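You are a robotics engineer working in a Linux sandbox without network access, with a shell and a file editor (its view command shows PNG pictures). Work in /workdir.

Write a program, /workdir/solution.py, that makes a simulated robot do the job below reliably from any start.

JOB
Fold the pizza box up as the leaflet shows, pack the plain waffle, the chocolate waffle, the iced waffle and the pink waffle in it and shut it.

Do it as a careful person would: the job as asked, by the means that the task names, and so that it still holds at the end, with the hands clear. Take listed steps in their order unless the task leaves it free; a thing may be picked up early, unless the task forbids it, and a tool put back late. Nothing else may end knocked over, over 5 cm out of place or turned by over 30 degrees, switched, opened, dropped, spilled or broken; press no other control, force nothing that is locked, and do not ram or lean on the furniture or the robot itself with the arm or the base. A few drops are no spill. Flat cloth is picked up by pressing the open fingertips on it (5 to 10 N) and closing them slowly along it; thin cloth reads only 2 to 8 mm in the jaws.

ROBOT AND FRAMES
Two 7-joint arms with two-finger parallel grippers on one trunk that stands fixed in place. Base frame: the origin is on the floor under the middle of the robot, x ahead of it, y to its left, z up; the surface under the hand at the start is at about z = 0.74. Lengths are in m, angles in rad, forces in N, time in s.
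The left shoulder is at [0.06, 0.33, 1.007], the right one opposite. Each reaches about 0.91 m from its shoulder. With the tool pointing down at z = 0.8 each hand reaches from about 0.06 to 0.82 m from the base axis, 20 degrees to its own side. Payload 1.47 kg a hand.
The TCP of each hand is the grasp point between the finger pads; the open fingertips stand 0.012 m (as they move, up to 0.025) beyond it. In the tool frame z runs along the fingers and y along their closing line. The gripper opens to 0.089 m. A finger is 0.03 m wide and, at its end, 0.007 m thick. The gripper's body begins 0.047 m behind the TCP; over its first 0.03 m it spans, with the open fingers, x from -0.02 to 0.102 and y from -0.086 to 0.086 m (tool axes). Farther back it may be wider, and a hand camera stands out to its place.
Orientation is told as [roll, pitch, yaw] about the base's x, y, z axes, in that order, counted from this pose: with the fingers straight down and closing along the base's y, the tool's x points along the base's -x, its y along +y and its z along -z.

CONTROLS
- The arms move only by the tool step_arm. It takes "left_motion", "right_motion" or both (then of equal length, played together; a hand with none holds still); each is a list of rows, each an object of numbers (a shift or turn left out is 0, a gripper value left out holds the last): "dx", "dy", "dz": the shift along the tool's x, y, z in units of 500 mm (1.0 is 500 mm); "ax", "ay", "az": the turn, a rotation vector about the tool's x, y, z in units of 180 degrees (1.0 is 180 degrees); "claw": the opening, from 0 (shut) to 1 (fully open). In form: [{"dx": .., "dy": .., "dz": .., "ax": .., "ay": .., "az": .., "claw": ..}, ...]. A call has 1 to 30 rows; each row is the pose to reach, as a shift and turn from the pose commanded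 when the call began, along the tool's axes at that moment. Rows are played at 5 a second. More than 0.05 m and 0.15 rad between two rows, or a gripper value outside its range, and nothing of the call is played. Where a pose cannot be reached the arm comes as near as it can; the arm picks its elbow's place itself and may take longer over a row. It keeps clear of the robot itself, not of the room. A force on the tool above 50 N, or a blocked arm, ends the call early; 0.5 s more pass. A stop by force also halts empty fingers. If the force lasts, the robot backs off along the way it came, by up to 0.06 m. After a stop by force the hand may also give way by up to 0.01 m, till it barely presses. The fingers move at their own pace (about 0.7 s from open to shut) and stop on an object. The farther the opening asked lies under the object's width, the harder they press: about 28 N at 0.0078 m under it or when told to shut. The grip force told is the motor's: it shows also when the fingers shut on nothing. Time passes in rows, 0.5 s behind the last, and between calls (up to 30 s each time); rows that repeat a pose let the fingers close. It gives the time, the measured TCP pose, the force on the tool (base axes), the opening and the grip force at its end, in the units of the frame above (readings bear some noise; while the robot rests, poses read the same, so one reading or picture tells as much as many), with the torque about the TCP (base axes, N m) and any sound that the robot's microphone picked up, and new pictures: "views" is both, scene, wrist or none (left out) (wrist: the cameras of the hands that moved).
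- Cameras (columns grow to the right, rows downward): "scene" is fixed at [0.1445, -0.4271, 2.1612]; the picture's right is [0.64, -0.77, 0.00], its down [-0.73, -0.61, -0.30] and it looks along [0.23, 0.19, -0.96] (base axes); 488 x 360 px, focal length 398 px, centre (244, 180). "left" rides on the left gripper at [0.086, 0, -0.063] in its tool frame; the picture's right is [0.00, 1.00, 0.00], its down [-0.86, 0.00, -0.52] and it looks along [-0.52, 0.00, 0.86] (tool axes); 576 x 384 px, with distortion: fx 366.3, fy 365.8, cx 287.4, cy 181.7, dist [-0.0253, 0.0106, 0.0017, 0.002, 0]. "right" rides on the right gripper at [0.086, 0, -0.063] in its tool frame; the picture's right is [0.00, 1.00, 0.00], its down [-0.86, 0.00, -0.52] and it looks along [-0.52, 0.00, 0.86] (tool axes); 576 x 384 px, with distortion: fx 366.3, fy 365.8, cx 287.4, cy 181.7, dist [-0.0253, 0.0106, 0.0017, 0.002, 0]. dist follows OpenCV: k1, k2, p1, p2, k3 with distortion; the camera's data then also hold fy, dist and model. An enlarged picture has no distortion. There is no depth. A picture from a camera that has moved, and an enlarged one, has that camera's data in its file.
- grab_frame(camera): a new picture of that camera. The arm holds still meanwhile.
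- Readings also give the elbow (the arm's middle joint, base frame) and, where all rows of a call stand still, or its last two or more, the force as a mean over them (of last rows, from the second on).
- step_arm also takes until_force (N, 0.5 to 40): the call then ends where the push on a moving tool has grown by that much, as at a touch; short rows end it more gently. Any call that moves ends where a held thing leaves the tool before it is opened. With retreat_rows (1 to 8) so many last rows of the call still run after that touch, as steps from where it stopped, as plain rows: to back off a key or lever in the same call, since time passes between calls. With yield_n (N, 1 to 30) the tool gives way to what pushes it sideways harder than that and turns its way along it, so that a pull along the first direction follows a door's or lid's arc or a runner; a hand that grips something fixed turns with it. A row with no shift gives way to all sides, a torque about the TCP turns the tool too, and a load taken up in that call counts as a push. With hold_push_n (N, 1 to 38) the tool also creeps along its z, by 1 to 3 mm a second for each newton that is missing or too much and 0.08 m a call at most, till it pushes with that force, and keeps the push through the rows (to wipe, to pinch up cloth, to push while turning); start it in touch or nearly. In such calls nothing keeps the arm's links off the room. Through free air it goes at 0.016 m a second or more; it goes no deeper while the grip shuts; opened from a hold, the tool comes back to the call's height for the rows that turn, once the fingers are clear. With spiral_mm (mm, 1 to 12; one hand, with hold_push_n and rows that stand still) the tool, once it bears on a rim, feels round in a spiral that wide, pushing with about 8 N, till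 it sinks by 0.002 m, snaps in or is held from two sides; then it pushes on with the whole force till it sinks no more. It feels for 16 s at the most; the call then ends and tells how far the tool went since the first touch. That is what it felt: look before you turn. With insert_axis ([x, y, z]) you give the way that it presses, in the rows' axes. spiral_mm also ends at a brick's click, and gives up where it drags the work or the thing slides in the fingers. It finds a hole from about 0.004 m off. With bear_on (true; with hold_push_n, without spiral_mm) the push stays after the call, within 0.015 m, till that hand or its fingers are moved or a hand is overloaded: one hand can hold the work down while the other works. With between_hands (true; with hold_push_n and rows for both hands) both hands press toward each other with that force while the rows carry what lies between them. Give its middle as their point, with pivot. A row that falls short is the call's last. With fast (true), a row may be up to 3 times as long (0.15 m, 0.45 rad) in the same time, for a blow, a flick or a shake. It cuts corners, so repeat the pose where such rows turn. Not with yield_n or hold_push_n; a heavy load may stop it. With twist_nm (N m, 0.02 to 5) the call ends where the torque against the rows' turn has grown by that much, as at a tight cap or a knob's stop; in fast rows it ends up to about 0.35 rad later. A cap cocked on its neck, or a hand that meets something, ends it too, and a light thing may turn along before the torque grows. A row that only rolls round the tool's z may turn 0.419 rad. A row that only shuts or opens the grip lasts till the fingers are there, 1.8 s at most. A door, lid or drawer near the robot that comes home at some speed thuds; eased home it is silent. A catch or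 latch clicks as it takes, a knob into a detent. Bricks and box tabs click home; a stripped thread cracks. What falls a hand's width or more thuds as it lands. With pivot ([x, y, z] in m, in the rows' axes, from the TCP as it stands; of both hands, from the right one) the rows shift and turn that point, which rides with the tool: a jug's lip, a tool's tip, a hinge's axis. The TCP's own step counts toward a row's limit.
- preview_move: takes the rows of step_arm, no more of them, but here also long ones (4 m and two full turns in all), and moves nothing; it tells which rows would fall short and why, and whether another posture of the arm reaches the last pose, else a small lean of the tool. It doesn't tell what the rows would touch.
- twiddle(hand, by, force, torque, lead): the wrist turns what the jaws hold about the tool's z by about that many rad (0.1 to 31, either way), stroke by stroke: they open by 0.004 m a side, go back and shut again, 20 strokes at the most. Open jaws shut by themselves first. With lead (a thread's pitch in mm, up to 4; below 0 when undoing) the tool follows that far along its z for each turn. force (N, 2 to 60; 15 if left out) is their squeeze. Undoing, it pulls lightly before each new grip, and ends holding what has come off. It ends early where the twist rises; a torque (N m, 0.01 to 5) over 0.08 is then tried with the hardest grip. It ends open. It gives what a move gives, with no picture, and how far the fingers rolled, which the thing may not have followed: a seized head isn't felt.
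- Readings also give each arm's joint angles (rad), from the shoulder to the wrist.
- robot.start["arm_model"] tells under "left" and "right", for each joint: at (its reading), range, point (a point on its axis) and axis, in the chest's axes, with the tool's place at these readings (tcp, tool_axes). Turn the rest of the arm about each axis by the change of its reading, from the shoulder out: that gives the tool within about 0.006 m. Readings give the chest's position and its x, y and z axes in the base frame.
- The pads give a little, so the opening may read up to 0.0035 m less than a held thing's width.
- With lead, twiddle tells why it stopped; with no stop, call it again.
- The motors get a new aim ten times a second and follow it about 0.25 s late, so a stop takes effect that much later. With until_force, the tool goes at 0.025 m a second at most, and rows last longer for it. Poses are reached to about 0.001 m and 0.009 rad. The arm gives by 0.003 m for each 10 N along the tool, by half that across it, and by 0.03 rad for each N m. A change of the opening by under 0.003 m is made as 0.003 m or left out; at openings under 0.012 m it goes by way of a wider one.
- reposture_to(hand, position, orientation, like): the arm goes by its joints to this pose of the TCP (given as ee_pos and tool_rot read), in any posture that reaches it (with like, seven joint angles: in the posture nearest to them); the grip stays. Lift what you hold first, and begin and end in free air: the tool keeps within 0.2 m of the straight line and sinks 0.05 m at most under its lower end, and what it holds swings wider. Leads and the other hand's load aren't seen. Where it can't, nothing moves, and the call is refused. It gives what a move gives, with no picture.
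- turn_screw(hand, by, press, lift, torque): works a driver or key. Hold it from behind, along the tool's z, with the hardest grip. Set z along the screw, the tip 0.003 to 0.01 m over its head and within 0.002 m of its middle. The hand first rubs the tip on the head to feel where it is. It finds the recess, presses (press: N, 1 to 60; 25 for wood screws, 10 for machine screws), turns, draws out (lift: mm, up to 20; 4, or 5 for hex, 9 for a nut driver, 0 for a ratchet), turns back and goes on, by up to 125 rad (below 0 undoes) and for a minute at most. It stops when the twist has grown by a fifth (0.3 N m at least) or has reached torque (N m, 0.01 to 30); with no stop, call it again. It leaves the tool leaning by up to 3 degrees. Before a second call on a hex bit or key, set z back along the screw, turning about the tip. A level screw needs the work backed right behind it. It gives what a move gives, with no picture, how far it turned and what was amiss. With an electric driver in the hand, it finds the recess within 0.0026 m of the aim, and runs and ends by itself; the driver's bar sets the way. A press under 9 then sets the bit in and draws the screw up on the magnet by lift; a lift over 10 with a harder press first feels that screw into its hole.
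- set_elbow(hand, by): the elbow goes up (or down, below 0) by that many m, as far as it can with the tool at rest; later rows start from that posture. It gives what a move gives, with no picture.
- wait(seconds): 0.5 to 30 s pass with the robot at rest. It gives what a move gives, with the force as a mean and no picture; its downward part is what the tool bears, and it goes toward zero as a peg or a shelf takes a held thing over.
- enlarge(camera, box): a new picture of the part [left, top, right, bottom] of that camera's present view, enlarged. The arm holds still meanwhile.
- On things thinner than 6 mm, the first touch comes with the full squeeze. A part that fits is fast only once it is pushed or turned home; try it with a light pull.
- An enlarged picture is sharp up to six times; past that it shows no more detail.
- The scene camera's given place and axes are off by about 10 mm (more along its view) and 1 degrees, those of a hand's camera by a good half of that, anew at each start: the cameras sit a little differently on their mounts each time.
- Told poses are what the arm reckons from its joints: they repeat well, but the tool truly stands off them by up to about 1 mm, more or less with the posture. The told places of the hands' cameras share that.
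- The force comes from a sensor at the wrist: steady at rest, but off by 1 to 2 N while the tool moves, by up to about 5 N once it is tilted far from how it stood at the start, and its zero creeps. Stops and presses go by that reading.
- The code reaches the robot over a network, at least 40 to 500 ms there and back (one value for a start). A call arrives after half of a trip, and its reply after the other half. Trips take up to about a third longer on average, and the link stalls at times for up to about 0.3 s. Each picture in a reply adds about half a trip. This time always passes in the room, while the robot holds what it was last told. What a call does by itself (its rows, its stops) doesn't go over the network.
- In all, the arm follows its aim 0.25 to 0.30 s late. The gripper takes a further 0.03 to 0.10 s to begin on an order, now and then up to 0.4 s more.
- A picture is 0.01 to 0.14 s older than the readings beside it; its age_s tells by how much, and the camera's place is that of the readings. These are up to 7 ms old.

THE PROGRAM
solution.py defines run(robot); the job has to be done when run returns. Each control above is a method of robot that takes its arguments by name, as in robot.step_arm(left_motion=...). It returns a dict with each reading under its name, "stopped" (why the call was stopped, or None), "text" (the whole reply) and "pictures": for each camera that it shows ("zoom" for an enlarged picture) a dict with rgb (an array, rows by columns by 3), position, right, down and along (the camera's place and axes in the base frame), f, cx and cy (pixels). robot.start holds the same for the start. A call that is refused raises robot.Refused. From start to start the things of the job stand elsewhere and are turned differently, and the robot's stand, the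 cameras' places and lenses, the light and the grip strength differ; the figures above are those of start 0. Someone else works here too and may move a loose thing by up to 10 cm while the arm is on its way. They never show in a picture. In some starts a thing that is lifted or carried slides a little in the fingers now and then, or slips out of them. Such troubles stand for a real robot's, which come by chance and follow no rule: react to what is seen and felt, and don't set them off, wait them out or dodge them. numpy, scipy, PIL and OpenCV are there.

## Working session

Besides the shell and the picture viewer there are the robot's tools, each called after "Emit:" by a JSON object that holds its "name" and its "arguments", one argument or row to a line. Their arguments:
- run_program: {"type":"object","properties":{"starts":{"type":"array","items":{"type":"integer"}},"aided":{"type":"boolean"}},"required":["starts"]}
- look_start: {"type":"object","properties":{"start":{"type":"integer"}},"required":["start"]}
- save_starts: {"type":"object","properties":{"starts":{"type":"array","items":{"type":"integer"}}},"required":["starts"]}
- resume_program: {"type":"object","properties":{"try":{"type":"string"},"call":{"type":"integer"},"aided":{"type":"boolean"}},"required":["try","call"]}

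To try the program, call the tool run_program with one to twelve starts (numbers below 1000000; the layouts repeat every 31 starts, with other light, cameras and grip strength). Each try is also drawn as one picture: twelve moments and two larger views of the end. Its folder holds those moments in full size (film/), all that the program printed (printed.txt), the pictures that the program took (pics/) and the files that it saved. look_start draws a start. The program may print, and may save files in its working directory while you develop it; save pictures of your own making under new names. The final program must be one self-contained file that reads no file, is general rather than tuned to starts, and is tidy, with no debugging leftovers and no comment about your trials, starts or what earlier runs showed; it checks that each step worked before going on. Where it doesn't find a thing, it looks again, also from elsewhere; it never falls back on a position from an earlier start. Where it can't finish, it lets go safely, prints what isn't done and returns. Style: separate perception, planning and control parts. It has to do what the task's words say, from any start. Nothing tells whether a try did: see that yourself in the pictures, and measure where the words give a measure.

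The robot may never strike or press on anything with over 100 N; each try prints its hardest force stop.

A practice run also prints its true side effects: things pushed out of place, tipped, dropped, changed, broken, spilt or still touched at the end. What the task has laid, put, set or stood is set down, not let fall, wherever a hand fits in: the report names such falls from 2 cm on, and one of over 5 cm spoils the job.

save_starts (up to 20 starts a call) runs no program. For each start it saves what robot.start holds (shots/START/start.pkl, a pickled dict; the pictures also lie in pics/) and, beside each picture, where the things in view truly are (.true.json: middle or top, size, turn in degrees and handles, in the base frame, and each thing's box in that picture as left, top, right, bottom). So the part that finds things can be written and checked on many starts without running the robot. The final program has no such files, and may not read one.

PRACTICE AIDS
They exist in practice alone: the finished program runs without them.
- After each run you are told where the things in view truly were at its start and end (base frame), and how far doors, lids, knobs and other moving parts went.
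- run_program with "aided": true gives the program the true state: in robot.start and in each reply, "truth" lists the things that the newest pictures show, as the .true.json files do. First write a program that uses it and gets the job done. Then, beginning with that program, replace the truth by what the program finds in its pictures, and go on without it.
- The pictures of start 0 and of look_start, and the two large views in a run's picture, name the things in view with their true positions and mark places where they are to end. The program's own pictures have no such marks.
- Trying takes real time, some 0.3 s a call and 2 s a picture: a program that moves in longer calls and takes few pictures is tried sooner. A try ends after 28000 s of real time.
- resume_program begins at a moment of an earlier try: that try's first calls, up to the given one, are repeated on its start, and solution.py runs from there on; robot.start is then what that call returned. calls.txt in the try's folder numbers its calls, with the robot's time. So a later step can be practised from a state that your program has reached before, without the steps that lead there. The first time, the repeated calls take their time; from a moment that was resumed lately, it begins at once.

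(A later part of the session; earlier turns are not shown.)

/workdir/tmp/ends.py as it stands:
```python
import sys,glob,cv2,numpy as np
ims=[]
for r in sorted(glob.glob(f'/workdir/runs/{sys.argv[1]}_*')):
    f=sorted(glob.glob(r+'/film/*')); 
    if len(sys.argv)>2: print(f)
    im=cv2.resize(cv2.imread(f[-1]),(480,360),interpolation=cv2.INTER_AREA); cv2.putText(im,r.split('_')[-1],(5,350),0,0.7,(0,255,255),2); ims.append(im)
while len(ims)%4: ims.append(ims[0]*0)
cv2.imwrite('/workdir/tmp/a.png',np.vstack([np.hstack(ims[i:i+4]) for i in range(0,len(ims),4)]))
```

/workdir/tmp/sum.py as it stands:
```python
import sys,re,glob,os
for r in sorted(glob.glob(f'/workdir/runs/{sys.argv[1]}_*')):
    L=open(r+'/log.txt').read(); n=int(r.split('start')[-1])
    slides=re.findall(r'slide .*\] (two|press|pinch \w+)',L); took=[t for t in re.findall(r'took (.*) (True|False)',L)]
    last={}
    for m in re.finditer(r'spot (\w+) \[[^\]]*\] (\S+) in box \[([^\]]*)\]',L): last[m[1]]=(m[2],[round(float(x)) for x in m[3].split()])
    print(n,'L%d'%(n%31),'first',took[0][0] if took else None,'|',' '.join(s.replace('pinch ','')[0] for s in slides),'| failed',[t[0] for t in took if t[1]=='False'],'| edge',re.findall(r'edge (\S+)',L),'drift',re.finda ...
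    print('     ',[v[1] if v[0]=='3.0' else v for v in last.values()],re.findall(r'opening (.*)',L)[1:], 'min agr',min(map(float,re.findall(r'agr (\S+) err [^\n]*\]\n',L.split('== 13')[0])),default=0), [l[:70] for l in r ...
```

Emit:
{"name": "run_program", "arguments": {
  "starts": [1119,1121,1122,1124,1125,1130,1132,1137,1140,1141,1144,1145],
  "aided": true
}}

```text
start 1119: the program ran to its end; ended at 968 s after 421 calls; force stops 0; side effects: none; picture: runs/086_start1119/film.png
truly, at the start (base frame, m): pizza box middle [0.636, -0.312, 0.741], turned -160.0 degrees; plain waffle middle [0.696, 0.089, 0.757], turned 39.0 degrees; pizza box inside top [0.637, -0.314, 0.743], turned -160.0 degrees; chocolate waffle middle [0.625, 0.037, 0.757], turned 34.0 degrees; iced waffle middle [0.623, 0.19, 0.757], turned 32.0 degrees; pink waffle middle [0.552, 0.139, 0.757], turned 38.0 degrees; pizza box right side middle [0.518, -0.355, 0.741], turned to 0.0 degrees (shut 90.0, open 0.0); pizza box right front ear middle [0.473, -0.23, 0.741], turned to -0.0 degrees (shut 90.0, open 0.0); pizza box front wall middle [0.592, -0.189, 0.741], turned to -0.0 degrees (shut 90.0, open 0.0); pizza box right back ear middle [0.563, -0.477, 0.741], turned to 0.0 degrees (shut 90.0, open 0.0); pizza box wall top middle [0.583, -0.163, 0.741], turned to 0.0 degrees (shut 90.0, open 0.0); waffle board middle [0.624, 0.114, 0.744], turned 36.0 degrees; pizza box inner wall middle [0.573, -0.138, 0.741], turned to 0.0 degrees (shut 90.0, open 0.0); pizza box back wall middle [0.681, -0.435, 0.741], turned to -0.0 degrees (shut 90.0, open 0.0); pizza box left side middle [0.755, -0.269, 0.741], turned to 0.0 degrees (shut 90.0, open 0.0); pizza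 box left front ear middle [0.709, -0.145, 0.741], turned to -0.0 degrees (shut 90.0, open 0.0)
truly, at the end (base frame, m): pizza box middle [0.503, -0.157, 0.741], turned 166.0 degrees; pizza box inside top [0.502, -0.158, 0.743], turned 166.0 degrees; pizza box back wall middle [0.477, -0.261, 0.766], turned to 87.5 degrees (shut 90.0, open 0.0); pizza box lid middle [0.501, -0.163, 0.786], turned to 94.2 degrees (shut 90.0, open 0.0); pizza box left lid wing middle [0.593, -0.184, 0.768], turned to 98.0 degrees (shut 90.0, open 0.0); pizza box left side middle [0.601, -0.182, 0.766], turned to 89.9 degrees (shut 90.0, open 0.0); pizza box right lid wing middle [0.41, -0.138, 0.768], turned to 96.7 degrees (shut 90.0, open 0.0)
truly, parts that move: pizza box right side turns from 90 (shut) to 0 (open) degrees: 0 at the start, 0 to 161.6 on the way, 90.1 at the end; pizza box right front ear turns from 90 (shut) to 0 (open) degrees: -0 at the start, -78.9 to 166.1 on the way, 89.6 at the end; pizza box front wall turns from 90 (shut) to 0 (open) degrees: -0 at the start, -0 to 90.9 on the way, 89.4 at the end; pizza box right back ear turns from 90 (shut) to 0 (open) degrees: 0 at the start, -78.9 to 171.4 on the way, 89.4 at the end; pizza box wall top turns from 90 (shut) to 0 (open) degrees: 0 at the start, 0 to 96.8 on the way, 86.3 at the end; pizza box inner wall turns from 90 (shut) to 0 (open) degrees: 0 at the start, 0 to 107.8 on the way, 92.8 at the end; pizza box back wall turns from 90 (shut) to 0 (open) degrees: -0 at the start, -0.1 to 90.5 on the way, 87.5 at the end; pizza box left side turns from 90 (shut) to 0 (open) degrees: 0 at the start, 0 to 161.5 on the way, 89.9 at the end

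start 1121: the program ran to its end; ended at 1002 s after 431 calls; force stops 0; side effects: none; picture: runs/086_start1121/film.png
truly, at the start (base frame, m): pizza box middle [0.61, -0.138, 0.741], turned 175.0 degrees; plain waffle middle [0.86, 0.246, 0.757], turned 26.0 degrees; pizza box inside top [0.609, -0.14, 0.743], turned 175.0 degrees; chocolate waffle middle [0.779, 0.211, 0.757], turned 21.0 degrees; iced waffle middle [0.81, 0.361, 0.757], turned 19.0 degrees; pink waffle middle [0.73, 0.326, 0.757], turned 25.0 degrees; pizza box right side middle [0.484, -0.127, 0.741], turned to 0.0 degrees (shut 90.0, open 0.0); pizza box right back ear middle [0.473, -0.257, 0.741], turned to 0.0 degrees (shut 90.0, open 0.0); pizza box back wall middle [0.598, -0.268, 0.741], turned to -0.0 degrees (shut 90.0, open 0.0); pizza box right front ear middle [0.496, 0.005, 0.741], turned to -0.0 degrees (shut 90.0, open 0.0); pizza box right lid wing middle [0.471, -0.386, 0.741], turned to 0.0 degrees (shut 90.0, open 0.0); pizza box front wall middle [0.621, -0.008, 0.741], turned to -0.0 degrees (shut 90.0, open 0.0); pizza box wall top middle [0.624, 0.019, 0.741], turned to 0.0 degrees (shut 90.0, open 0.0); pizza box lid middle [0.587, -0.393, 0.741], turned to 0.0 degrees (shut 90.0, open 0.0); pizza box left side middle [0.735, -0.149, 0.741], turned to 0.0 degrees (shut 90.0, open 0.0); pizza box inner wall middle [0.626, 0.046, 0.741], turned to 0.0 degrees (shut 90.0, open 0.0)
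truly, at the end (base frame, m): pizza box middle [0.572, -0.037, 0.741], turned -173.0 degrees; pizza box inside top [0.572, -0.039, 0.743], turned -173.0 degrees
truly, parts that move: pizza box right side turns from 90 (shut) to 0 (open) degrees: 0 at the start, 0 to 161.7 on the way, 90.2 at the end; pizza box right back ear turns from 90 (shut) to 0 (open) degrees: 0 at the start, -78.9 to 169.4 on the way, 89.4 at the end; pizza box back wall turns from 90 (shut) to 0 (open) degrees: -0 at the start, -0 to 90.5 on the way, 87.5 at the end; pizza box right front ear turns from 90 (shut) to 0 (open) degrees: -0 at the start, -78.9 to 165 on the way, 89.6 at the end; pizza box right lid wing turns from 90 (shut) to 0 (open) degrees: 0 at the start, 0 to 172 on the way, 96.6 at the end; pizza box front wall turns from 90 (shut) to 0 (open) degrees: -0 at the start, -0.1 to 90.5 on the way, 89.4 at the end; pizza box wall top turns from 90 (shut) to 0 (open) degrees: 0 at the start, 0 to 95.2 on the way, 85.7 at the end; pizza box lid turns from 90 (shut) to 0 (open) degrees: 0 at the start, 0 to 93.9 on the way, 93.9 at the end

start 1122: the program ran to its end; ended at 1004 s after 447 calls; force stops 0; side effects: none; picture: runs/086_start1122/film.png
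truly, at the start (base frame, m): pizza box middle [0.655, -0.243, 0.741], turned 177.0 degrees; plain waffle middle [0.582, 0.041, 0.757], turned -55.0 degrees; pizza box inside top [0.654, -0.245, 0.743], turned 177.0 degrees; chocolate waffle middle [0.535, 0.115, 0.757], turned -60.0 degrees; iced waffle middle [0.688, 0.107, 0.757], turned -62.0 degrees; pink waffle middle [0.641, 0.182, 0.757], turned -56.0 degrees; waffle board middle [0.611, 0.111, 0.744], turned -58.0 degrees; pizza box right side middle [0.529, -0.236, 0.741], turned to 0.0 degrees (shut 90.0, open 0.0); pizza box right back ear middle [0.522, -0.366, 0.741], turned to 0.0 degrees (shut 90.0, open 0.0); pizza box back wall middle [0.647, -0.373, 0.741], turned to -0.0 degrees (shut 90.0, open 0.0); pizza box right front ear middle [0.537, -0.103, 0.741], turned to -0.0 degrees (shut 90.0, open 0.0); pizza box front wall middle [0.662, -0.112, 0.741], turned to -0.0 degrees (shut 90.0, open 0.0); pizza box left side middle [0.78, -0.25, 0.741], turned to 0.0 degrees (shut 90.0, open 0.0); pizza box wall top middle [0.664, -0.085, 0.741], turned to 0.0 degrees (shut 90.0, open 0.0); pizza box right lid wing middle [0.524, -0.495, 0.741], turned to 0.0 degrees (shut 90.0, open 0.0); pizza box left back ear middle [0.772, -0.38, 0.741], turned to 0.0 degrees (shut 90.0, open 0.0)
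truly, at the end (base frame, m): pizza box middle [0.522, -0.175, 0.741], turned 152.0 degrees; pizza box inside top [0.521, -0.177, 0.743], turned 152.0 degrees; pizza box back wall middle [0.472, -0.27, 0.766], turned to 87.5 degrees (shut 90.0, open 0.0); pizza box lid middle [0.519, -0.181, 0.787], turned to 94.0 degrees (shut 90.0, open 0.0); pizza box left lid wing middle [0.603, -0.223, 0.768], turned to 97.8 degrees (shut 90.0, open 0.0); pizza box left side middle [0.612, -0.222, 0.766], turned to 89.9 degrees (shut 90.0, open 0.0); pizza box right lid wing middle [0.435, -0.135, 0.768], turned to 95.4 degrees (shut 90.0, open 0.0)
truly, parts that move: pizza box right side turns from 90 (shut) to 0 (open) degrees: 0 at the start, 0 to 161.6 on the way, 90 at the end; pizza box right back ear turns from 90 (shut) to 0 (open) degrees: 0 at the start, -78.9 to 171.1 on the way, 89.4 at the end; pizza box back wall turns from 90 (shut) to 0 (open) degrees: -0 at the start, -0.1 to 90.5 on the way, 87.5 at the end; pizza box right front ear turns from 90 (shut) to 0 (open) degrees: -0 at the start, -78.9 to 165.6 on the way, 89.6 at the end; pizza box front wall turns from 90 (shut) to 0 (open) degrees: -0 at the start, -0 to 90.7 on the way, 89.4 at the end; pizza box left side turns from 90 (shut) to 0 (open) degrees: 0 at the start, 0 to 161.5 on the way, 89.9 at the end; pizza box wall top turns from 90 (shut) to 0 (open) degrees: 0 at the start, 0 to 96.8 on the way, 87.2 at the end; pizza box right lid wing turns from 90 (shut) to 0 (open) degrees: 0 at the start, 0 to 172 on the way, 95.4 at the end

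start 1124: the program ran to its end; ended at 917 s after 420 calls; force stops 0; side effects: none; picture: runs/086_start1124/film.png
truly, at the start (base frame, m): pizza box middle [0.593, -0.136, 0.741], turned 173.0 degrees; plain waffle middle [0.555, 0.138, 0.757], turned -86.0 degrees; pizza box inside top [0.593, -0.138, 0.743], turned 173.0 degrees; chocolate waffle middle [0.554, 0.226, 0.757], turned -91.0 degrees; iced waffle middle [0.68, 0.14, 0.757], turned -93.0 degrees; pink waffle middle [0.679, 0.228, 0.757], turned -87.0 degrees; pizza box right side middle [0.468, -0.12, 0.741], turned to 0.0 degrees (shut 90.0, open 0.0); pizza box right front ear middle [0.485, 0.011, 0.741], turned to -0.0 degrees (shut 90.0, open 0.0); waffle board middle [0.617, 0.183, 0.744], turned -89.0 degrees; pizza box right back ear middle [0.452, -0.249, 0.741], turned to 0.0 degrees (shut 90.0, open 0.0); pizza box inner wall middle [0.617, 0.047, 0.741], turned to 0.0 degrees (shut 90.0, open 0.0); pizza box wall top middle [0.613, 0.021, 0.741], turned to 0.0 degrees (shut 90.0, open 0.0); pizza box front wall middle [0.61, -0.006, 0.741], turned to -0.0 degrees (shut 90.0, open 0.0); pizza box back wall middle [0.576, -0.266, 0.741], turned to -0.0 degrees (shut 90.0, open 0.0); pizza box right lid wing middle [0.445, -0.379, 0.741], turned to 0.0 degrees (shut 90.0, open 0.0)
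truly, at the end (base frame, m): pizza box middle [0.415, -0.06, 0.741], turned -173.0 degrees; pizza box inside top [0.415, -0.062, 0.743], turned -173.0 degrees; pizza box back wall middle [0.428, -0.167, 0.766], turned to 87.4 degrees (shut 90.0, open 0.0); pizza box left back ear middle [0.502, -0.154, 0.766], turned to 89.4 degrees (shut 90.0, open 0.0)
truly, parts that move: pizza box right side turns from 90 (shut) to 0 (open) degrees: 0 at the start, 0 to 161.7 on the way, 90.5 at the end; pizza box right front ear turns from 90 (shut) to 0 (open) degrees: -0 at the start, -78.9 to 164.6 on the way, 89.6 at the end; pizza box right back ear turns from 90 (shut) to 0 (open) degrees: 0 at the start, -78.9 to 170.6 on the way, 89.4 at the end; pizza box inner wall turns from 90 (shut) to 0 (open) degrees: 0 at the start, 0 to 108.5 on the way, 92.9 at the end; pizza box wall top turns from 90 (shut) to 0 (open) degrees: 0 at the start, 0 to 96.2 on the way, 86.2 at the end; pizza box front wall turns from 90 (shut) to 0 (open) degrees: -0 at the start, -0 to 90.6 on the way, 89.4 at the end; pizza box back wall turns from 90 (shut) to 0 (open) degrees: -0 at the start, -0 to 90.5 on the way, 87.4 at the end; pizza box right lid wing turns from 90 (shut) to 0 (open) degrees: 0 at the start, 0 to 172 on the way, 96.6 at the end
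trying again: the pink waffle isn't in the fingers

start 1125: the program ran to its end; ended at 917 s after 445 calls; force stops 0; side effects: none; picture: runs/086_start1125/film.png
truly, at the start (base frame, m): pizza box middle [0.61, -0.249, 0.741], turned -175.0 degrees; plain waffle middle [0.855, 0.036, 0.757], turned -14.0 degrees; pizza box inside top [0.61, -0.251, 0.743], turned -175.0 degrees; chocolate waffle middle [0.771, 0.062, 0.757], turned -19.0 degrees; iced waffle middle [0.892, 0.156, 0.757], turned -21.0 degrees; pink waffle middle [0.808, 0.182, 0.757], turned -15.0 degrees; pizza box right side middle [0.484, -0.26, 0.741], turned to 0.0 degrees (shut 90.0, open 0.0); pizza box right front ear middle [0.473, -0.128, 0.741], turned to -0.0 degrees (shut 90.0, open 0.0); pizza box front wall middle [0.598, -0.119, 0.741], turned to -0.0 degrees (shut 90.0, open 0.0); pizza box right back ear middle [0.496, -0.39, 0.741], turned to 0.0 degrees (shut 90.0, open 0.0); pizza box wall top middle [0.596, -0.092, 0.741], turned to 0.0 degrees (shut 90.0, open 0.0); pizza box inner wall middle [0.594, -0.065, 0.741], turned to 0.0 degrees (shut 90.0, open 0.0); pizza box back wall middle [0.621, -0.38, 0.741], turned to -0.0 degrees (shut 90.0, open 0.0); pizza box left side middle [0.735, -0.239, 0.741], turned to 0.0 degrees (shut 90.0, open 0.0); pizza box left front ear middle [0.723, -0.107, 0.741], turned to -0.0 degrees (shut 90.0, open 0.0); pizza box right lid wing middle [0.516, -0.518, 0.741], turned to 0.0 degrees (shut 90.0, open 0.0)
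truly, at the end (base frame, m): pizza box middle [0.535, -0.017, 0.741], turned -179.0 degrees; pizza box inside top [0.535, -0.018, 0.743], turned -179.0 degrees
truly, parts that move: pizza box right side turns from 90 (shut) to 0 (open) degrees: 0 at the start, 0 to 161.5 on the way, 89.1 at the end; pizza box right front ear turns from 90 (shut) to 0 (open) degrees: -0 at the start, -78.9 to 166.6 on the way, 89.6 at the end; pizza box front wall turns from 90 (shut) to 0 (open) degrees: -0 at the start, -0.1 to 90.6 on the way, 89.5 at the end; pizza box right back ear turns from 90 (shut) to 0 (open) degrees: 0 at the start, -78.9 to 171.4 on the way, 89.6 at the end; pizza box wall top turns from 90 (shut) to 0 (open) degrees: 0 at the start, 0 to 80.8 on the way, 80.8 at the end; pizza box inner wall turns from 90 (shut) to 0 (open) degrees: 0 at the start, 0 to 109.6 on the way, 98.3 at the end; pizza box back wall turns from 90 (shut) to 0 (open) degrees: -0 at the start, -0 to 90.5 on the way, 87.4 at the end; pizza box left side turns from 90 (shut) to 0 (open) degrees: 0 at the start, 0 to 161.5 on the way, 89.1 at the end

start 1130: the program ran to its end; ended at 828 s after 383 calls; force stops 0; side effects: none; picture: runs/086_start1130/film.png
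truly, at the start (base frame, m): pizza box middle [0.574, -0.201, 0.741], turned -173.0 degrees; plain waffle middle [0.57, 0.104, 0.757], turned -62.0 degrees; pizza box inside top [0.574, -0.203, 0.743], turned -173.0 degrees; chocolate waffle middle [0.533, 0.183, 0.757], turned -67.0 degrees; iced waffle middle [0.684, 0.156, 0.757], turned -69.0 degrees; pink waffle middle [0.647, 0.236, 0.757], turned -63.0 degrees; pizza box right front ear middle [0.434, -0.085, 0.741], turned to -0.0 degrees (shut 90.0, open 0.0); pizza box right side middle [0.449, -0.216, 0.741], turned to 0.0 degrees (shut 90.0, open 0.0); pizza box front wall middle [0.558, -0.071, 0.741], turned to -0.0 degrees (shut 90.0, open 0.0); pizza box wall top middle [0.555, -0.044, 0.741], turned to 0.0 degrees (shut 90.0, open 0.0); pizza box inner wall middle [0.552, -0.017, 0.741], turned to 0.0 degrees (shut 90.0, open 0.0); waffle board middle [0.608, 0.17, 0.744], turned -65.0 degrees; pizza box right back ear middle [0.465, -0.345, 0.741], turned to 0.0 degrees (shut 90.0, open 0.0); pizza box back wall middle [0.59, -0.331, 0.741], turned to -0.0 degrees (shut 90.0, open 0.0); pizza box left front ear middle [0.683, -0.054, 0.741], turned to -0.0 degrees (shut 90.0, open 0.0); pizza box left side middle [0.699, -0.186, 0.741], turned to 0.0 degrees (shut 90.0, open 0.0)
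truly, at the end (base frame, m): pizza box middle [0.467, -0.117, 0.741], turned -165.0 degrees; pizza box inside top [0.467, -0.119, 0.743], turned -165.0 degrees; pizza box back wall middle [0.494, -0.221, 0.766], turned to 87.5 degrees (shut 90.0, open 0.0); pizza box lid middle [0.468, -0.124, 0.788], turned to 93.5 degrees (shut 90.0, open 0.0); pizza box right lid wing middle [0.376, -0.145, 0.769], turned to 95.8 degrees (shut 90.0, open 0.0)
truly, parts that move: pizza box right front ear turns from 90 (shut) to 0 (open) degrees: -0 at the start, -78.9 to 166.3 on the way, 89.6 at the end; pizza box right side turns from 90 (shut) to 0 (open) degrees: 0 at the start, 0 to 161.6 on the way, 90 at the end; pizza box front wall turns from 90 (shut) to 0 (open) degrees: -0 at the start, -0 to 90.7 on the way, 89.4 at the end; pizza box wall top turns from 90 (shut) to 0 (open) degrees: 0 at the start, 0 to 96.4 on the way, 85.6 at the end; pizza box inner wall turns from 90 (shut) to 0 (open) degrees: 0 at the start, 0 to 108.4 on the way, 93.5 at the end; pizza box right back ear turns from 90 (shut) to 0 (open) degrees: 0 at the start, -78.9 to 170.1 on the way, 89.4 at the end; pizza box back wall turns from 90 (shut) to 0 (open) degrees: -0 at the start, -0 to 90.5 on the way, 87.5 at the end; pizza box left front ear turns from 90 (shut) to 0 (open) degrees: -0 at the start, -78.9 to 164.8 on the way, 89.6 at the end

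start 1132: the program ran to its end; ended at 774 s after 374 calls; force stops 0; side effects: none; picture: runs/086_start1132/film.png
truly, at the start (base frame, m): pizza box middle [0.557, -0.113, 0.741], turned 166.0 degrees; plain waffle middle [0.782, 0.272, 0.757], turned 83.0 degrees; pizza box inside top [0.556, -0.115, 0.743], turned 166.0 degrees; chocolate waffle middle [0.766, 0.186, 0.757], turned 78.0 degrees; iced waffle middle [0.659, 0.295, 0.757], turned 76.0 degrees; pink waffle middle [0.643, 0.208, 0.757], turned 82.0 degrees; pizza box right back ear middle [0.404, -0.21, 0.741], turned to 0.0 degrees (shut 90.0, open 0.0); pizza box right side middle [0.435, -0.083, 0.741], turned to 0.0 degrees (shut 90.0, open 0.0); pizza box back wall middle [0.526, -0.24, 0.741], turned to -0.0 degrees (shut 90.0, open 0.0); pizza box right lid wing middle [0.383, -0.338, 0.741], turned to 0.0 degrees (shut 90.0, open 0.0); pizza box lid middle [0.496, -0.362, 0.741], turned to 0.0 degrees (shut 90.0, open 0.0); pizza box right front ear middle [0.466, 0.045, 0.741], turned to -0.0 degrees (shut 90.0, open 0.0); pizza box front wall middle [0.588, 0.014, 0.741], turned to -0.0 degrees (shut 90.0, open 0.0); pizza box left back ear middle [0.648, -0.269, 0.741], turned to 0.0 degrees (shut 90.0, open 0.0); pizza box left side middle [0.679, -0.143, 0.741], turned to 0.0 degrees (shut 90.0, open 0.0); pizza box wall top middle [0.594, 0.041, 0.741], turned to 0.0 degrees (shut 90.0, open 0.0)
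truly, at the end (base frame, m): pizza box middle [0.466, -0.035, 0.741], turned -166.0 degrees; pizza box inside top [0.467, -0.036, 0.743], turned -166.0 degrees; pizza box back wall middle [0.492, -0.139, 0.766], turned to 87.4 degrees (shut 90.0, open 0.0)
truly, parts that move: pizza box right back ear turns from 90 (shut) to 0 (open) degrees: 0 at the start, -78.9 to 170.7 on the way, 89.4 at the end; pizza box right side turns from 90 (shut) to 0 (open) degrees: 0 at the start, 0 to 161.7 on the way, 89.8 at the end; pizza box back wall turns from 90 (shut) to 0 (open) degrees: -0 at the start, -0 to 90.5 on the way, 87.4 at the end; pizza box right lid wing turns from 90 (shut) to 0 (open) degrees: 0 at the start, 0 to 172 on the way, 95.3 at the end; pizza box lid turns from 90 (shut) to 0 (open) degrees: 0 at the start, 0 to 92.4 on the way, 92.4 at the end; pizza box right front ear turns from 90 (shut) to 0 (open) degrees: -0 at the start, -78.9 to 164.3 on the way, 89.6 at the end; pizza box front wall turns from 90 (shut) to 0 (open) degrees: -0 at the start, -0.1 to 90.6 on the way, 89.4 at the end; pizza box left back ear turns from 90 (shut) to 0 (open) degrees: 0 at the start, -78.9 to 170.2 on the way, 89.4 at the end

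start 1137: the program ran to its end; ended at 822 s after 391 calls; force stops 0; side effects: none; picture: runs/086_start1137/film.png
truly, at the start (base frame, m): pizza box middle [0.503, -0.113, 0.741], turned 180.0 degrees; plain waffle middle [0.554, 0.261, 0.757], turned 6.0 degrees; pizza box inside top [0.503, -0.115, 0.743], turned 180.0 degrees; chocolate waffle middle [0.466, 0.256, 0.757], turned 1.0 degrees; iced waffle middle [0.547, 0.386, 0.757], turned -1.0 degrees; pink waffle middle [0.459, 0.381, 0.757], turned 5.0 degrees; pizza box front wall middle [0.503, 0.018, 0.741], turned to -0.0 degrees (shut 90.0, open 0.0); pizza box wall top middle [0.503, 0.045, 0.741], turned to 0.0 degrees (shut 90.0, open 0.0); pizza box right front ear middle [0.378, 0.02, 0.741], turned to -0.0 degrees (shut 90.0, open 0.0); pizza box right side middle [0.378, -0.113, 0.741], turned to 0.0 degrees (shut 90.0, open 0.0); pizza box inner wall middle [0.503, 0.072, 0.741], turned to 0.0 degrees (shut 90.0, open 0.0); pizza box left front ear middle [0.629, 0.02, 0.741], turned to -0.0 degrees (shut 90.0, open 0.0); pizza box left side middle [0.629, -0.113, 0.741], turned to 0.0 degrees (shut 90.0, open 0.0); pizza box back wall middle [0.503, -0.244, 0.741], turned to -0.0 degrees (shut 90.0, open 0.0); pizza box right back ear middle [0.378, -0.243, 0.741], turned to 0.0 degrees (shut 90.0, open 0.0); waffle board middle [0.506, 0.321, 0.744], turned 3.0 degrees
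truly, at the end (base frame, m): pizza box middle [0.516, 0.003, 0.741], turned -173.0 degrees; pizza box inside top [0.516, 0.001, 0.743], turned -173.0 degrees; waffle board middle [0.506, 0.321, 0.744], turned 3.0 degrees
truly, parts that move: pizza box front wall turns from 90 (shut) to 0 (open) degrees: -0 at the start, -0 to 90.5 on the way, 89.5 at the end; pizza box wall top turns from 90 (shut) to 0 (open) degrees: 0 at the start, 0 to 80.7 on the way, 80.6 at the end; pizza box right front ear turns from 90 (shut) to 0 (open) degrees: -0 at the start, -78.9 to 166.5 on the way, 89.6 at the end; pizza box right side turns from 90 (shut) to 0 (open) degrees: 0 at the start, 0 to 161.9 on the way, 90.1 at the end; pizza box inner wall turns from 90 (shut) to 0 (open) degrees: 0 at the start, 0 to 109.6 on the way, 98.4 at the end; pizza box left front ear turns from 90 (shut) to 0 (open) degrees: -0 at the start, -78.9 to 165.6 on the way, 89.6 at the end; pizza box left side turns from 90 (shut) to 0 (open) degrees: 0 at the start, 0 to 161.5 on the way, 89.2 at the end; pizza box back wall turns from 90 (shut) to 0 (open) degrees: -0 at the start, -0 to 90.5 on the way, 87.4 at the end
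trying again: the iced waffle isn't in the fingers

start 1140: the program ran to its end; ended at 893 s after 377 calls; force stops 0; side effects: none; picture: runs/086_start1140/film.png
truly, at the start (base frame, m): pizza box middle [0.559, -0.046, 0.741], turned -177.0 degrees; plain waffle middle [0.659, 0.358, 0.757], turned 87.0 degrees; pizza box inside top [0.56, -0.048, 0.743], turned -177.0 degrees; chocolate waffle middle [0.651, 0.271, 0.757], turned 82.0 degrees; iced waffle middle [0.535, 0.37, 0.757], turned 80.0 degrees; pink waffle middle [0.526, 0.283, 0.757], turned 86.0 degrees; pizza box right side middle [0.434, -0.054, 0.741], turned to 0.0 degrees (shut 90.0, open 0.0); waffle board middle [0.593, 0.321, 0.744], turned 84.0 degrees; pizza box right front ear middle [0.426, 0.078, 0.741], turned to -0.0 degrees (shut 90.0, open 0.0); pizza box inner wall middle [0.548, 0.139, 0.741], turned to 0.0 degrees (shut 90.0, open 0.0); pizza box right back ear middle [0.442, -0.184, 0.741], turned to 0.0 degrees (shut 90.0, open 0.0); pizza box front wall middle [0.551, 0.084, 0.741], turned to -0.0 degrees (shut 90.0, open 0.0); pizza box wall top middle [0.55, 0.112, 0.741], turned to 0.0 degrees (shut 90.0, open 0.0); pizza box back wall middle [0.567, -0.177, 0.741], turned to -0.0 degrees (shut 90.0, open 0.0); pizza box left side middle [0.685, -0.038, 0.741], turned to 0.0 degrees (shut 90.0, open 0.0); pizza box left front ear middle [0.677, 0.094, 0.741], turned to -0.0 degrees (shut 90.0, open 0.0)
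truly, at the end (base frame, m): pizza box middle [0.451, 0.083, 0.741], turned -166.0 degrees; pizza box inside top [0.451, 0.081, 0.743], turned -166.0 degrees; waffle board middle [0.593, 0.321, 0.744], turned 84.0 degrees; pizza box left front ear middle [0.496, 0.201, 0.766], turned to 89.6 degrees (shut 90.0, open 0.0); pizza box wall top middle [0.425, 0.183, 0.79], turned to 85.7 degrees (shut 90.0, open 0.0)
truly, parts that move: pizza box right side turns from 90 (shut) to 0 (open) degrees: 0 at the start, 0 to 161.7 on the way, 90.1 at the end; pizza box right front ear turns from 90 (shut) to 0 (open) degrees: -0 at the start, -78.9 to 165.9 on the way, 89.6 at the end; pizza box inner wall turns from 90 (shut) to 0 (open) degrees: 0 at the start, 0 to 108.1 on the way, 93.4 at the end; pizza box right back ear turns from 90 (shut) to 0 (open) degrees: 0 at the start, -78.9 to 169.4 on the way, 89.4 at the end; pizza box front wall turns from 90 (shut) to 0 (open) degrees: -0 at the start, -0.1 to 90.6 on the way, 89.4 at the end; pizza box wall top turns from 90 (shut) to 0 (open) degrees: 0 at the start, 0 to 96.1 on the way, 85.7 at the end; pizza box back wall turns from 90 (shut) to 0 (open) degrees: -0 at the start, -0 to 90.5 on the way, 87.4 at the end; pizza box left side turns from 90 (shut) to 0 (open) degrees: 0 at the start, 0 to 161.5 on the way, 89.8 at the end

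start 1141: the program ran to its end; ended at 938 s after 395 calls; force stops 0; side effects: none; picture: runs/086_start1141/film.png
truly, at the start (base frame, m): pizza box middle [0.639, -0.135, 0.741], turned 164.0 degrees; plain waffle middle [0.606, 0.344, 0.757], turned 162.0 degrees; pizza box inside top [0.639, -0.136, 0.743], turned 164.0 degrees; chocolate waffle middle [0.688, 0.312, 0.757], turned 157.0 degrees; iced waffle middle [0.561, 0.228, 0.757], turned 155.0 degrees; pink waffle middle [0.643, 0.196, 0.757], turned 161.0 degrees; pizza box right side middle [0.519, -0.099, 0.741], turned to 0.0 degrees (shut 90.0, open 0.0); pizza box right back ear middle [0.482, -0.224, 0.741], turned to 0.0 degrees (shut 90.0, open 0.0); pizza box right front ear middle [0.556, 0.028, 0.741], turned to -0.0 degrees (shut 90.0, open 0.0); pizza box back wall middle [0.603, -0.26, 0.741], turned to -0.0 degrees (shut 90.0, open 0.0); waffle board middle [0.624, 0.27, 0.744], turned 159.0 degrees; pizza box right lid wing middle [0.455, -0.351, 0.741], turned to 0.0 degrees (shut 90.0, open 0.0); pizza box front wall middle [0.676, -0.009, 0.741], turned to -0.0 degrees (shut 90.0, open 0.0); pizza box wall top middle [0.684, 0.017, 0.741], turned to 0.0 degrees (shut 90.0, open 0.0); pizza box inner wall middle [0.691, 0.043, 0.741], turned to 0.0 degrees (shut 90.0, open 0.0); pizza box lid middle [0.567, -0.381, 0.741], turned to 0.0 degrees (shut 90.0, open 0.0)
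truly, at the end (base frame, m): pizza box middle [0.535, -0.015, 0.741], turned -180.0 degrees; pizza box inside top [0.535, -0.016, 0.743], turned -180.0 degrees; waffle board middle [0.624, 0.27, 0.744], turned 159.0 degrees
truly, parts that move: pizza box right side turns from 90 (shut) to 0 (open) degrees: 0 at the start, 0 to 161.6 on the way, 90 at the end; pizza box right back ear turns from 90 (shut) to 0 (open) degrees: 0 at the start, -78.9 to 170.5 on the way, 89.4 at the end; pizza box right front ear turns from 90 (shut) to 0 (open) degrees: -0 at the start, -78.9 to 165.3 on the way, 89.6 at the end; pizza box back wall turns from 90 (shut) to 0 (open) degrees: -0 at the start, -0.2 to 90.5 on the way, 87.4 at the end; pizza box right lid wing turns from 90 (shut) to 0 (open) degrees: 0 at the start, 0 to 172 on the way, 97 at the end; pizza box front wall turns from 90 (shut) to 0 (open) degrees: -0 at the start, -0 to 90.6 on the way, 89.4 at the end; pizza box wall top turns from 90 (shut) to 0 (open) degrees: 0 at the start, 0 to 96.6 on the way, 86.9 at the end; pizza box inner wall turns from 90 (shut) to 0 (open) degrees: 0 at the start, 0 to 106.7 on the way, 92.3 at the end

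start 1144: the program ran to its end; ended at 843 s after 389 calls; force stops 0; side effects: none; picture: runs/086_start1144/film.png
truly, at the start (base frame, m): pizza box middle [0.624, -0.274, 0.741], turned 180.0 degrees; plain waffle middle [0.631, 0.097, 0.757], turned -88.0 degrees; pizza box inside top [0.624, -0.276, 0.743], turned 180.0 degrees; chocolate waffle middle [0.633, 0.185, 0.757], turned -93.0 degrees; iced waffle middle [0.756, 0.094, 0.757], turned -95.0 degrees; pink waffle middle [0.758, 0.182, 0.757], turned -89.0 degrees; pizza box right front ear middle [0.499, -0.141, 0.741], turned to -0.0 degrees (shut 90.0, open 0.0); waffle board middle [0.695, 0.139, 0.744], turned -91.0 degrees; pizza box right side middle [0.499, -0.274, 0.741], turned to 0.0 degrees (shut 90.0, open 0.0); pizza box front wall middle [0.624, -0.143, 0.741], turned to -0.0 degrees (shut 90.0, open 0.0); pizza box wall top middle [0.624, -0.116, 0.741], turned to 0.0 degrees (shut 90.0, open 0.0); pizza box inner wall middle [0.624, -0.089, 0.741], turned to 0.0 degrees (shut 90.0, open 0.0); pizza box right back ear middle [0.499, -0.404, 0.741], turned to 0.0 degrees (shut 90.0, open 0.0); pizza box left front ear middle [0.75, -0.141, 0.741], turned to -0.0 degrees (shut 90.0, open 0.0); pizza box back wall middle [0.624, -0.405, 0.741], turned to -0.0 degrees (shut 90.0, open 0.0)
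truly, at the end (base frame, m): pizza box middle [0.503, -0.095, 0.741], turned -172.0 degrees; pizza box inside top [0.503, -0.097, 0.743], turned -172.0 degrees; pizza box back wall middle [0.518, -0.202, 0.766], turned to 87.5 degrees (shut 90.0, open 0.0)
truly, parts that move: pizza box right front ear turns from 90 (shut) to 0 (open) degrees: -0 at the start, -78.9 to 165.1 on the way, 89.6 at the end; pizza box right side turns from 90 (shut) to 0 (open) degrees: 0 at the start, 0 to 161.6 on the way, 89.9 at the end; pizza box front wall turns from 90 (shut) to 0 (open) degrees: -0 at the start, -0 to 90.9 on the way, 89.4 at the end; pizza box wall top turns from 90 (shut) to 0 (open) degrees: 0 at the start, 0 to 96.4 on the way, 86.2 at the end; pizza box inner wall turns from 90 (shut) to 0 (open) degrees: 0 at the start, 0 to 107.7 on the way, 92.9 at the end; pizza box right back ear turns from 90 (shut) to 0 (open) degrees: 0 at the start, -78.9 to 169.8 on the way, 89.4 at the end; pizza box left front ear turns from 90 (shut) to 0 (open) degrees: -0 at the start, -78.9 to 166.4 on the way, 89.6 at the end; pizza box back wall turns from 90 (shut) to 0 (open) degrees: -0 at the start, -0.1 to 90.5 on the way, 87.5 at the end

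start 1145: the program ran to its end; ended at 1106 s after 479 calls; force stops 0; side effects: none; picture: runs/086_start1145/film.png
truly, at the start (base frame, m): pizza box middle [0.593, -0.23, 0.741], turned 168.0 degrees; plain waffle middle [0.807, 0.191, 0.757], turned 92.0 degrees; pizza box inside top [0.593, -0.231, 0.743], turned 168.0 degrees; chocolate waffle middle [0.805, 0.103, 0.757], turned 87.0 degrees; iced waffle middle [0.682, 0.194, 0.757], turned 85.0 degrees; pink waffle middle [0.68, 0.106, 0.757], turned 91.0 degrees; pizza box right front ear middle [0.499, -0.074, 0.741], turned to -0.0 degrees (shut 90.0, open 0.0); pizza box right side middle [0.47, -0.203, 0.741], turned to 0.0 degrees (shut 90.0, open 0.0); pizza box front wall middle [0.621, -0.102, 0.741], turned to -0.0 degrees (shut 90.0, open 0.0); pizza box wall top middle [0.627, -0.075, 0.741], turned to 0.0 degrees (shut 90.0, open 0.0); pizza box inner wall middle [0.632, -0.049, 0.741], turned to 0.0 degrees (shut 90.0, open 0.0); pizza box right back ear middle [0.443, -0.33, 0.741], turned to 0.0 degrees (shut 90.0, open 0.0); pizza box back wall middle [0.565, -0.358, 0.741], turned to -0.0 degrees (shut 90.0, open 0.0); waffle board middle [0.744, 0.149, 0.744], turned 89.0 degrees; pizza box left front ear middle [0.744, -0.127, 0.741], turned to -0.0 degrees (shut 90.0, open 0.0); pizza box left side middle [0.716, -0.256, 0.741], turned to 0.0 degrees (shut 90.0, open 0.0)
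truly, at the end (base frame, m): pizza box middle [0.535, -0.079, 0.741], turned -180.0 degrees; pizza box inside top [0.535, -0.08, 0.743], turned -180.0 degrees; pizza box back wall middle [0.536, -0.186, 0.766], turned to 87.5 degrees (shut 90.0, open 0.0)
truly, parts that move: pizza box right front ear turns from 90 (shut) to 0 (open) degrees: -0 at the start, -78.9 to 167.2 on the way, 89.6 at the end; pizza box right side turns from 90 (shut) to 0 (open) degrees: 0 at the start, 0 to 161.9 on the way, 90.2 at the end; pizza box front wall turns from 90 (shut) to 0 (open) degrees: -0 at the start, -0 to 91 on the way, 89.4 at the end; pizza box wall top turns from 90 (shut) to 0 (open) degrees: 0 at the start, 0 to 96.4 on the way, 86.5 at the end; pizza box inner wall turns from 90 (shut) to 0 (open) degrees: 0 at the start, 0 to 108.1 on the way, 92.6 at the end; pizza box right back ear turns from 90 (shut) to 0 (open) degrees: 0 at the start, -78.9 to 171.2 on the way, 89.4 at the end; pizza box back wall turns from 90 (shut) to 0 (open) degrees: -0 at the start, -0.1 to 90.5 on the way, 87.5 at the end; pizza box left front ear turns from 90 (shut) to 0 (open) degrees: -0 at the start, -78.9 to 165.1 on the way, 89.6 at the end
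```

```bash
cd /workdir; cat tmp/w15.out; python3 tmp/sum.py 086 | cut -c1-420; python3 tmp/ends.py 086
```

```text
323.4498460292816
find good 457
  wrong [('t9', 439, 'pink', [6, 0, 10])]
  missed [('495', 34, 'chocolate'), ('1038', 315, 'chocolate'), ('1115', 296, 'chocolate')]
hover good 353
  wrong [('1071', 492, 'plain', [10, 0, 0])]
  missed []
1119 L3 first near side | p t n n n | failed [] | edge ['-0.5', '0.1', '-0.3', '-0.5', '0.3', '-0.5'] drift ['-1', '-1', '-2', '-1'] jumps 3
      [[44, 34], [-43, -38], [-44, 34], [42, -40]] ['3.4 88 BW=88 LID=94 nW=97 FL=86'] min agr 0.51 [] 1 
1121 L5 first near side | n n n n | failed [] | edge ['-1.1', '0.1', '-0.7', '0.4', '-1.1', '1.0'] drift ['2', '1', '-1', '-3', '-1', '-2'] jumps 3
      [[42, 35], [-44, -37], [43, -38], [-43, 35]] ['3.5 88 LID=94 fW=98 nW=97 FL=86'] min agr 0.47 [] 0 
1122 L6 first near side | p p n n n n n | failed [] | edge ['-1.7', '-0.4', '-0.9', '-2.0', '-0.7', '0.3'] drift ['-1', '0', '1', '1'] jumps 4
      [[43, 34], [-45, -39], [-45, 34], [44, -39]] ['3.4 74 BW=88 LID=94 nW=95 FL=86'] min agr 0.58 [] 3 
1124 L8 first near side | p n n n | failed [] | edge ['-0.8', '0.4', '-1.7', '0.1', '-0.1', '1.2'] drift ['-1', '1', '-1', '1', '2'] jumps 3
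      [[43, 36], [-44, -36], [43, -36], [-43, 36]] ['3.1 64 BW=87 LID=93 fW=98 nW=97 FL=87'] min agr 0.57 ["trying again: the pink waffle isn't in the fingers"] 4 
1125 L9 first near side | p n | failed [] | edge ['-0.8', '0.3', '-2.4', '1.3', '-0.5', '0.9'] drift ['0', '-1', '0', '-1', '0', '1', '0', '1'] jumps 3
      [[43, 34], [-45, -36], [44, -39], [-43, 36]] ['3.9 88 WT=81 IW=98 BW=87 LID=92 fW=98 FL=87'] min agr 0.55 [] 2 
1130 L14 first near side | n n | failed [] | edge ['-0.7', '0.7', '-4.2', '-0.8', '0.1', '0.1'] drift ['-1', '0', '1', '1'] jumps 5
      [[43, 34], [-43, -36], [44, -38], [-45, 36]] ['2.8 67 LID=94 fW=98 nW=96 FL=86'] min agr 0.51 [] 0 
1132 L16 first near side | n | failed [] | edge ['0.2', '-0.6', '-2.1', '0.2', '0.7', '-0.2'] drift ['-1', '-1', '-1', '-1'] jumps 5
      [[44, -38], [-45, -36], [44, 34], [-44, 35]] ['3.5 76 LID=92 fW=98 nW=95 FL=87'] min agr 0.46 [] 1 
1137 L21 first near side | n | failed [] | edge ['-1.0', '0.5', '-1.3', '0.5', '-0.7', '0.3'] drift ['-2', '-1', '1', '1', '1'] jumps 5
      [[45, 37], [-44, -36], [43, -36], [-45, 36]] ['3.2 69 WT=81 IW=98 BW=87 LID=93 fW=98 nW=95 FL=87'] min agr 0.54 ["trying again: the iced waffle isn't in the fingers"] 1 
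1140 L24 first near side | n n | failed [] | edge ['-0.0', '-1.0', '-1.6', '0.3', '0.3', '-0.0'] drift ['-2', '-1', '-3', '-2'] jumps 3
      [[43, 35], [-43, -35], [44, -38], [-44, 36]] ['3.3 64 BW=87 LID=93 fW=98 FL=87'] min agr 0.54 [] 0 
1141 L25 first near side | t n n | failed [] | edge ['0.1', '-1.2', '-1.1', '0.1', '0.6', '-0.5'] drift ['-1', '0', '-1', '0'] jumps 3
      [[41, 40], [-44, -33], [43, -35], [-45, 39]] ['2.9 68 BW=87 LID=93 fW=99 FL=87'] min agr 0.06 [] 0 
1144 L28 first far side | p f n | failed [] | edge ['-1.6', '1.2', '-0.8', '0.8', '1.0', '-0.9'] drift ['-2', '2', '1', '1'] jumps 3
      [[43, 36], [-44, 35], [43, -39], [-45, -37]] ['3.3 70 LID=94 fW=98 nW=96 FL=86'] min agr 0.51 [] 0 
1145 L29 first near side | t n n | failed ['near side', 'near side', 'near front ear', 'near front ear'] | edge ['-1.6', '-1.0', '-2.3', '0.5', '-1.3', '-0.5', '-0.4', '1.7'] drift ['-1', '-1', '-1', '-2'] jumps 6
      [[37, -47], [-36, -44], [36, 43], [-37, 43]] ['3.6 70 BW=88 LID=94 fW=98 nW=96 FL=86'] min agr 0.54 [] 0 
```

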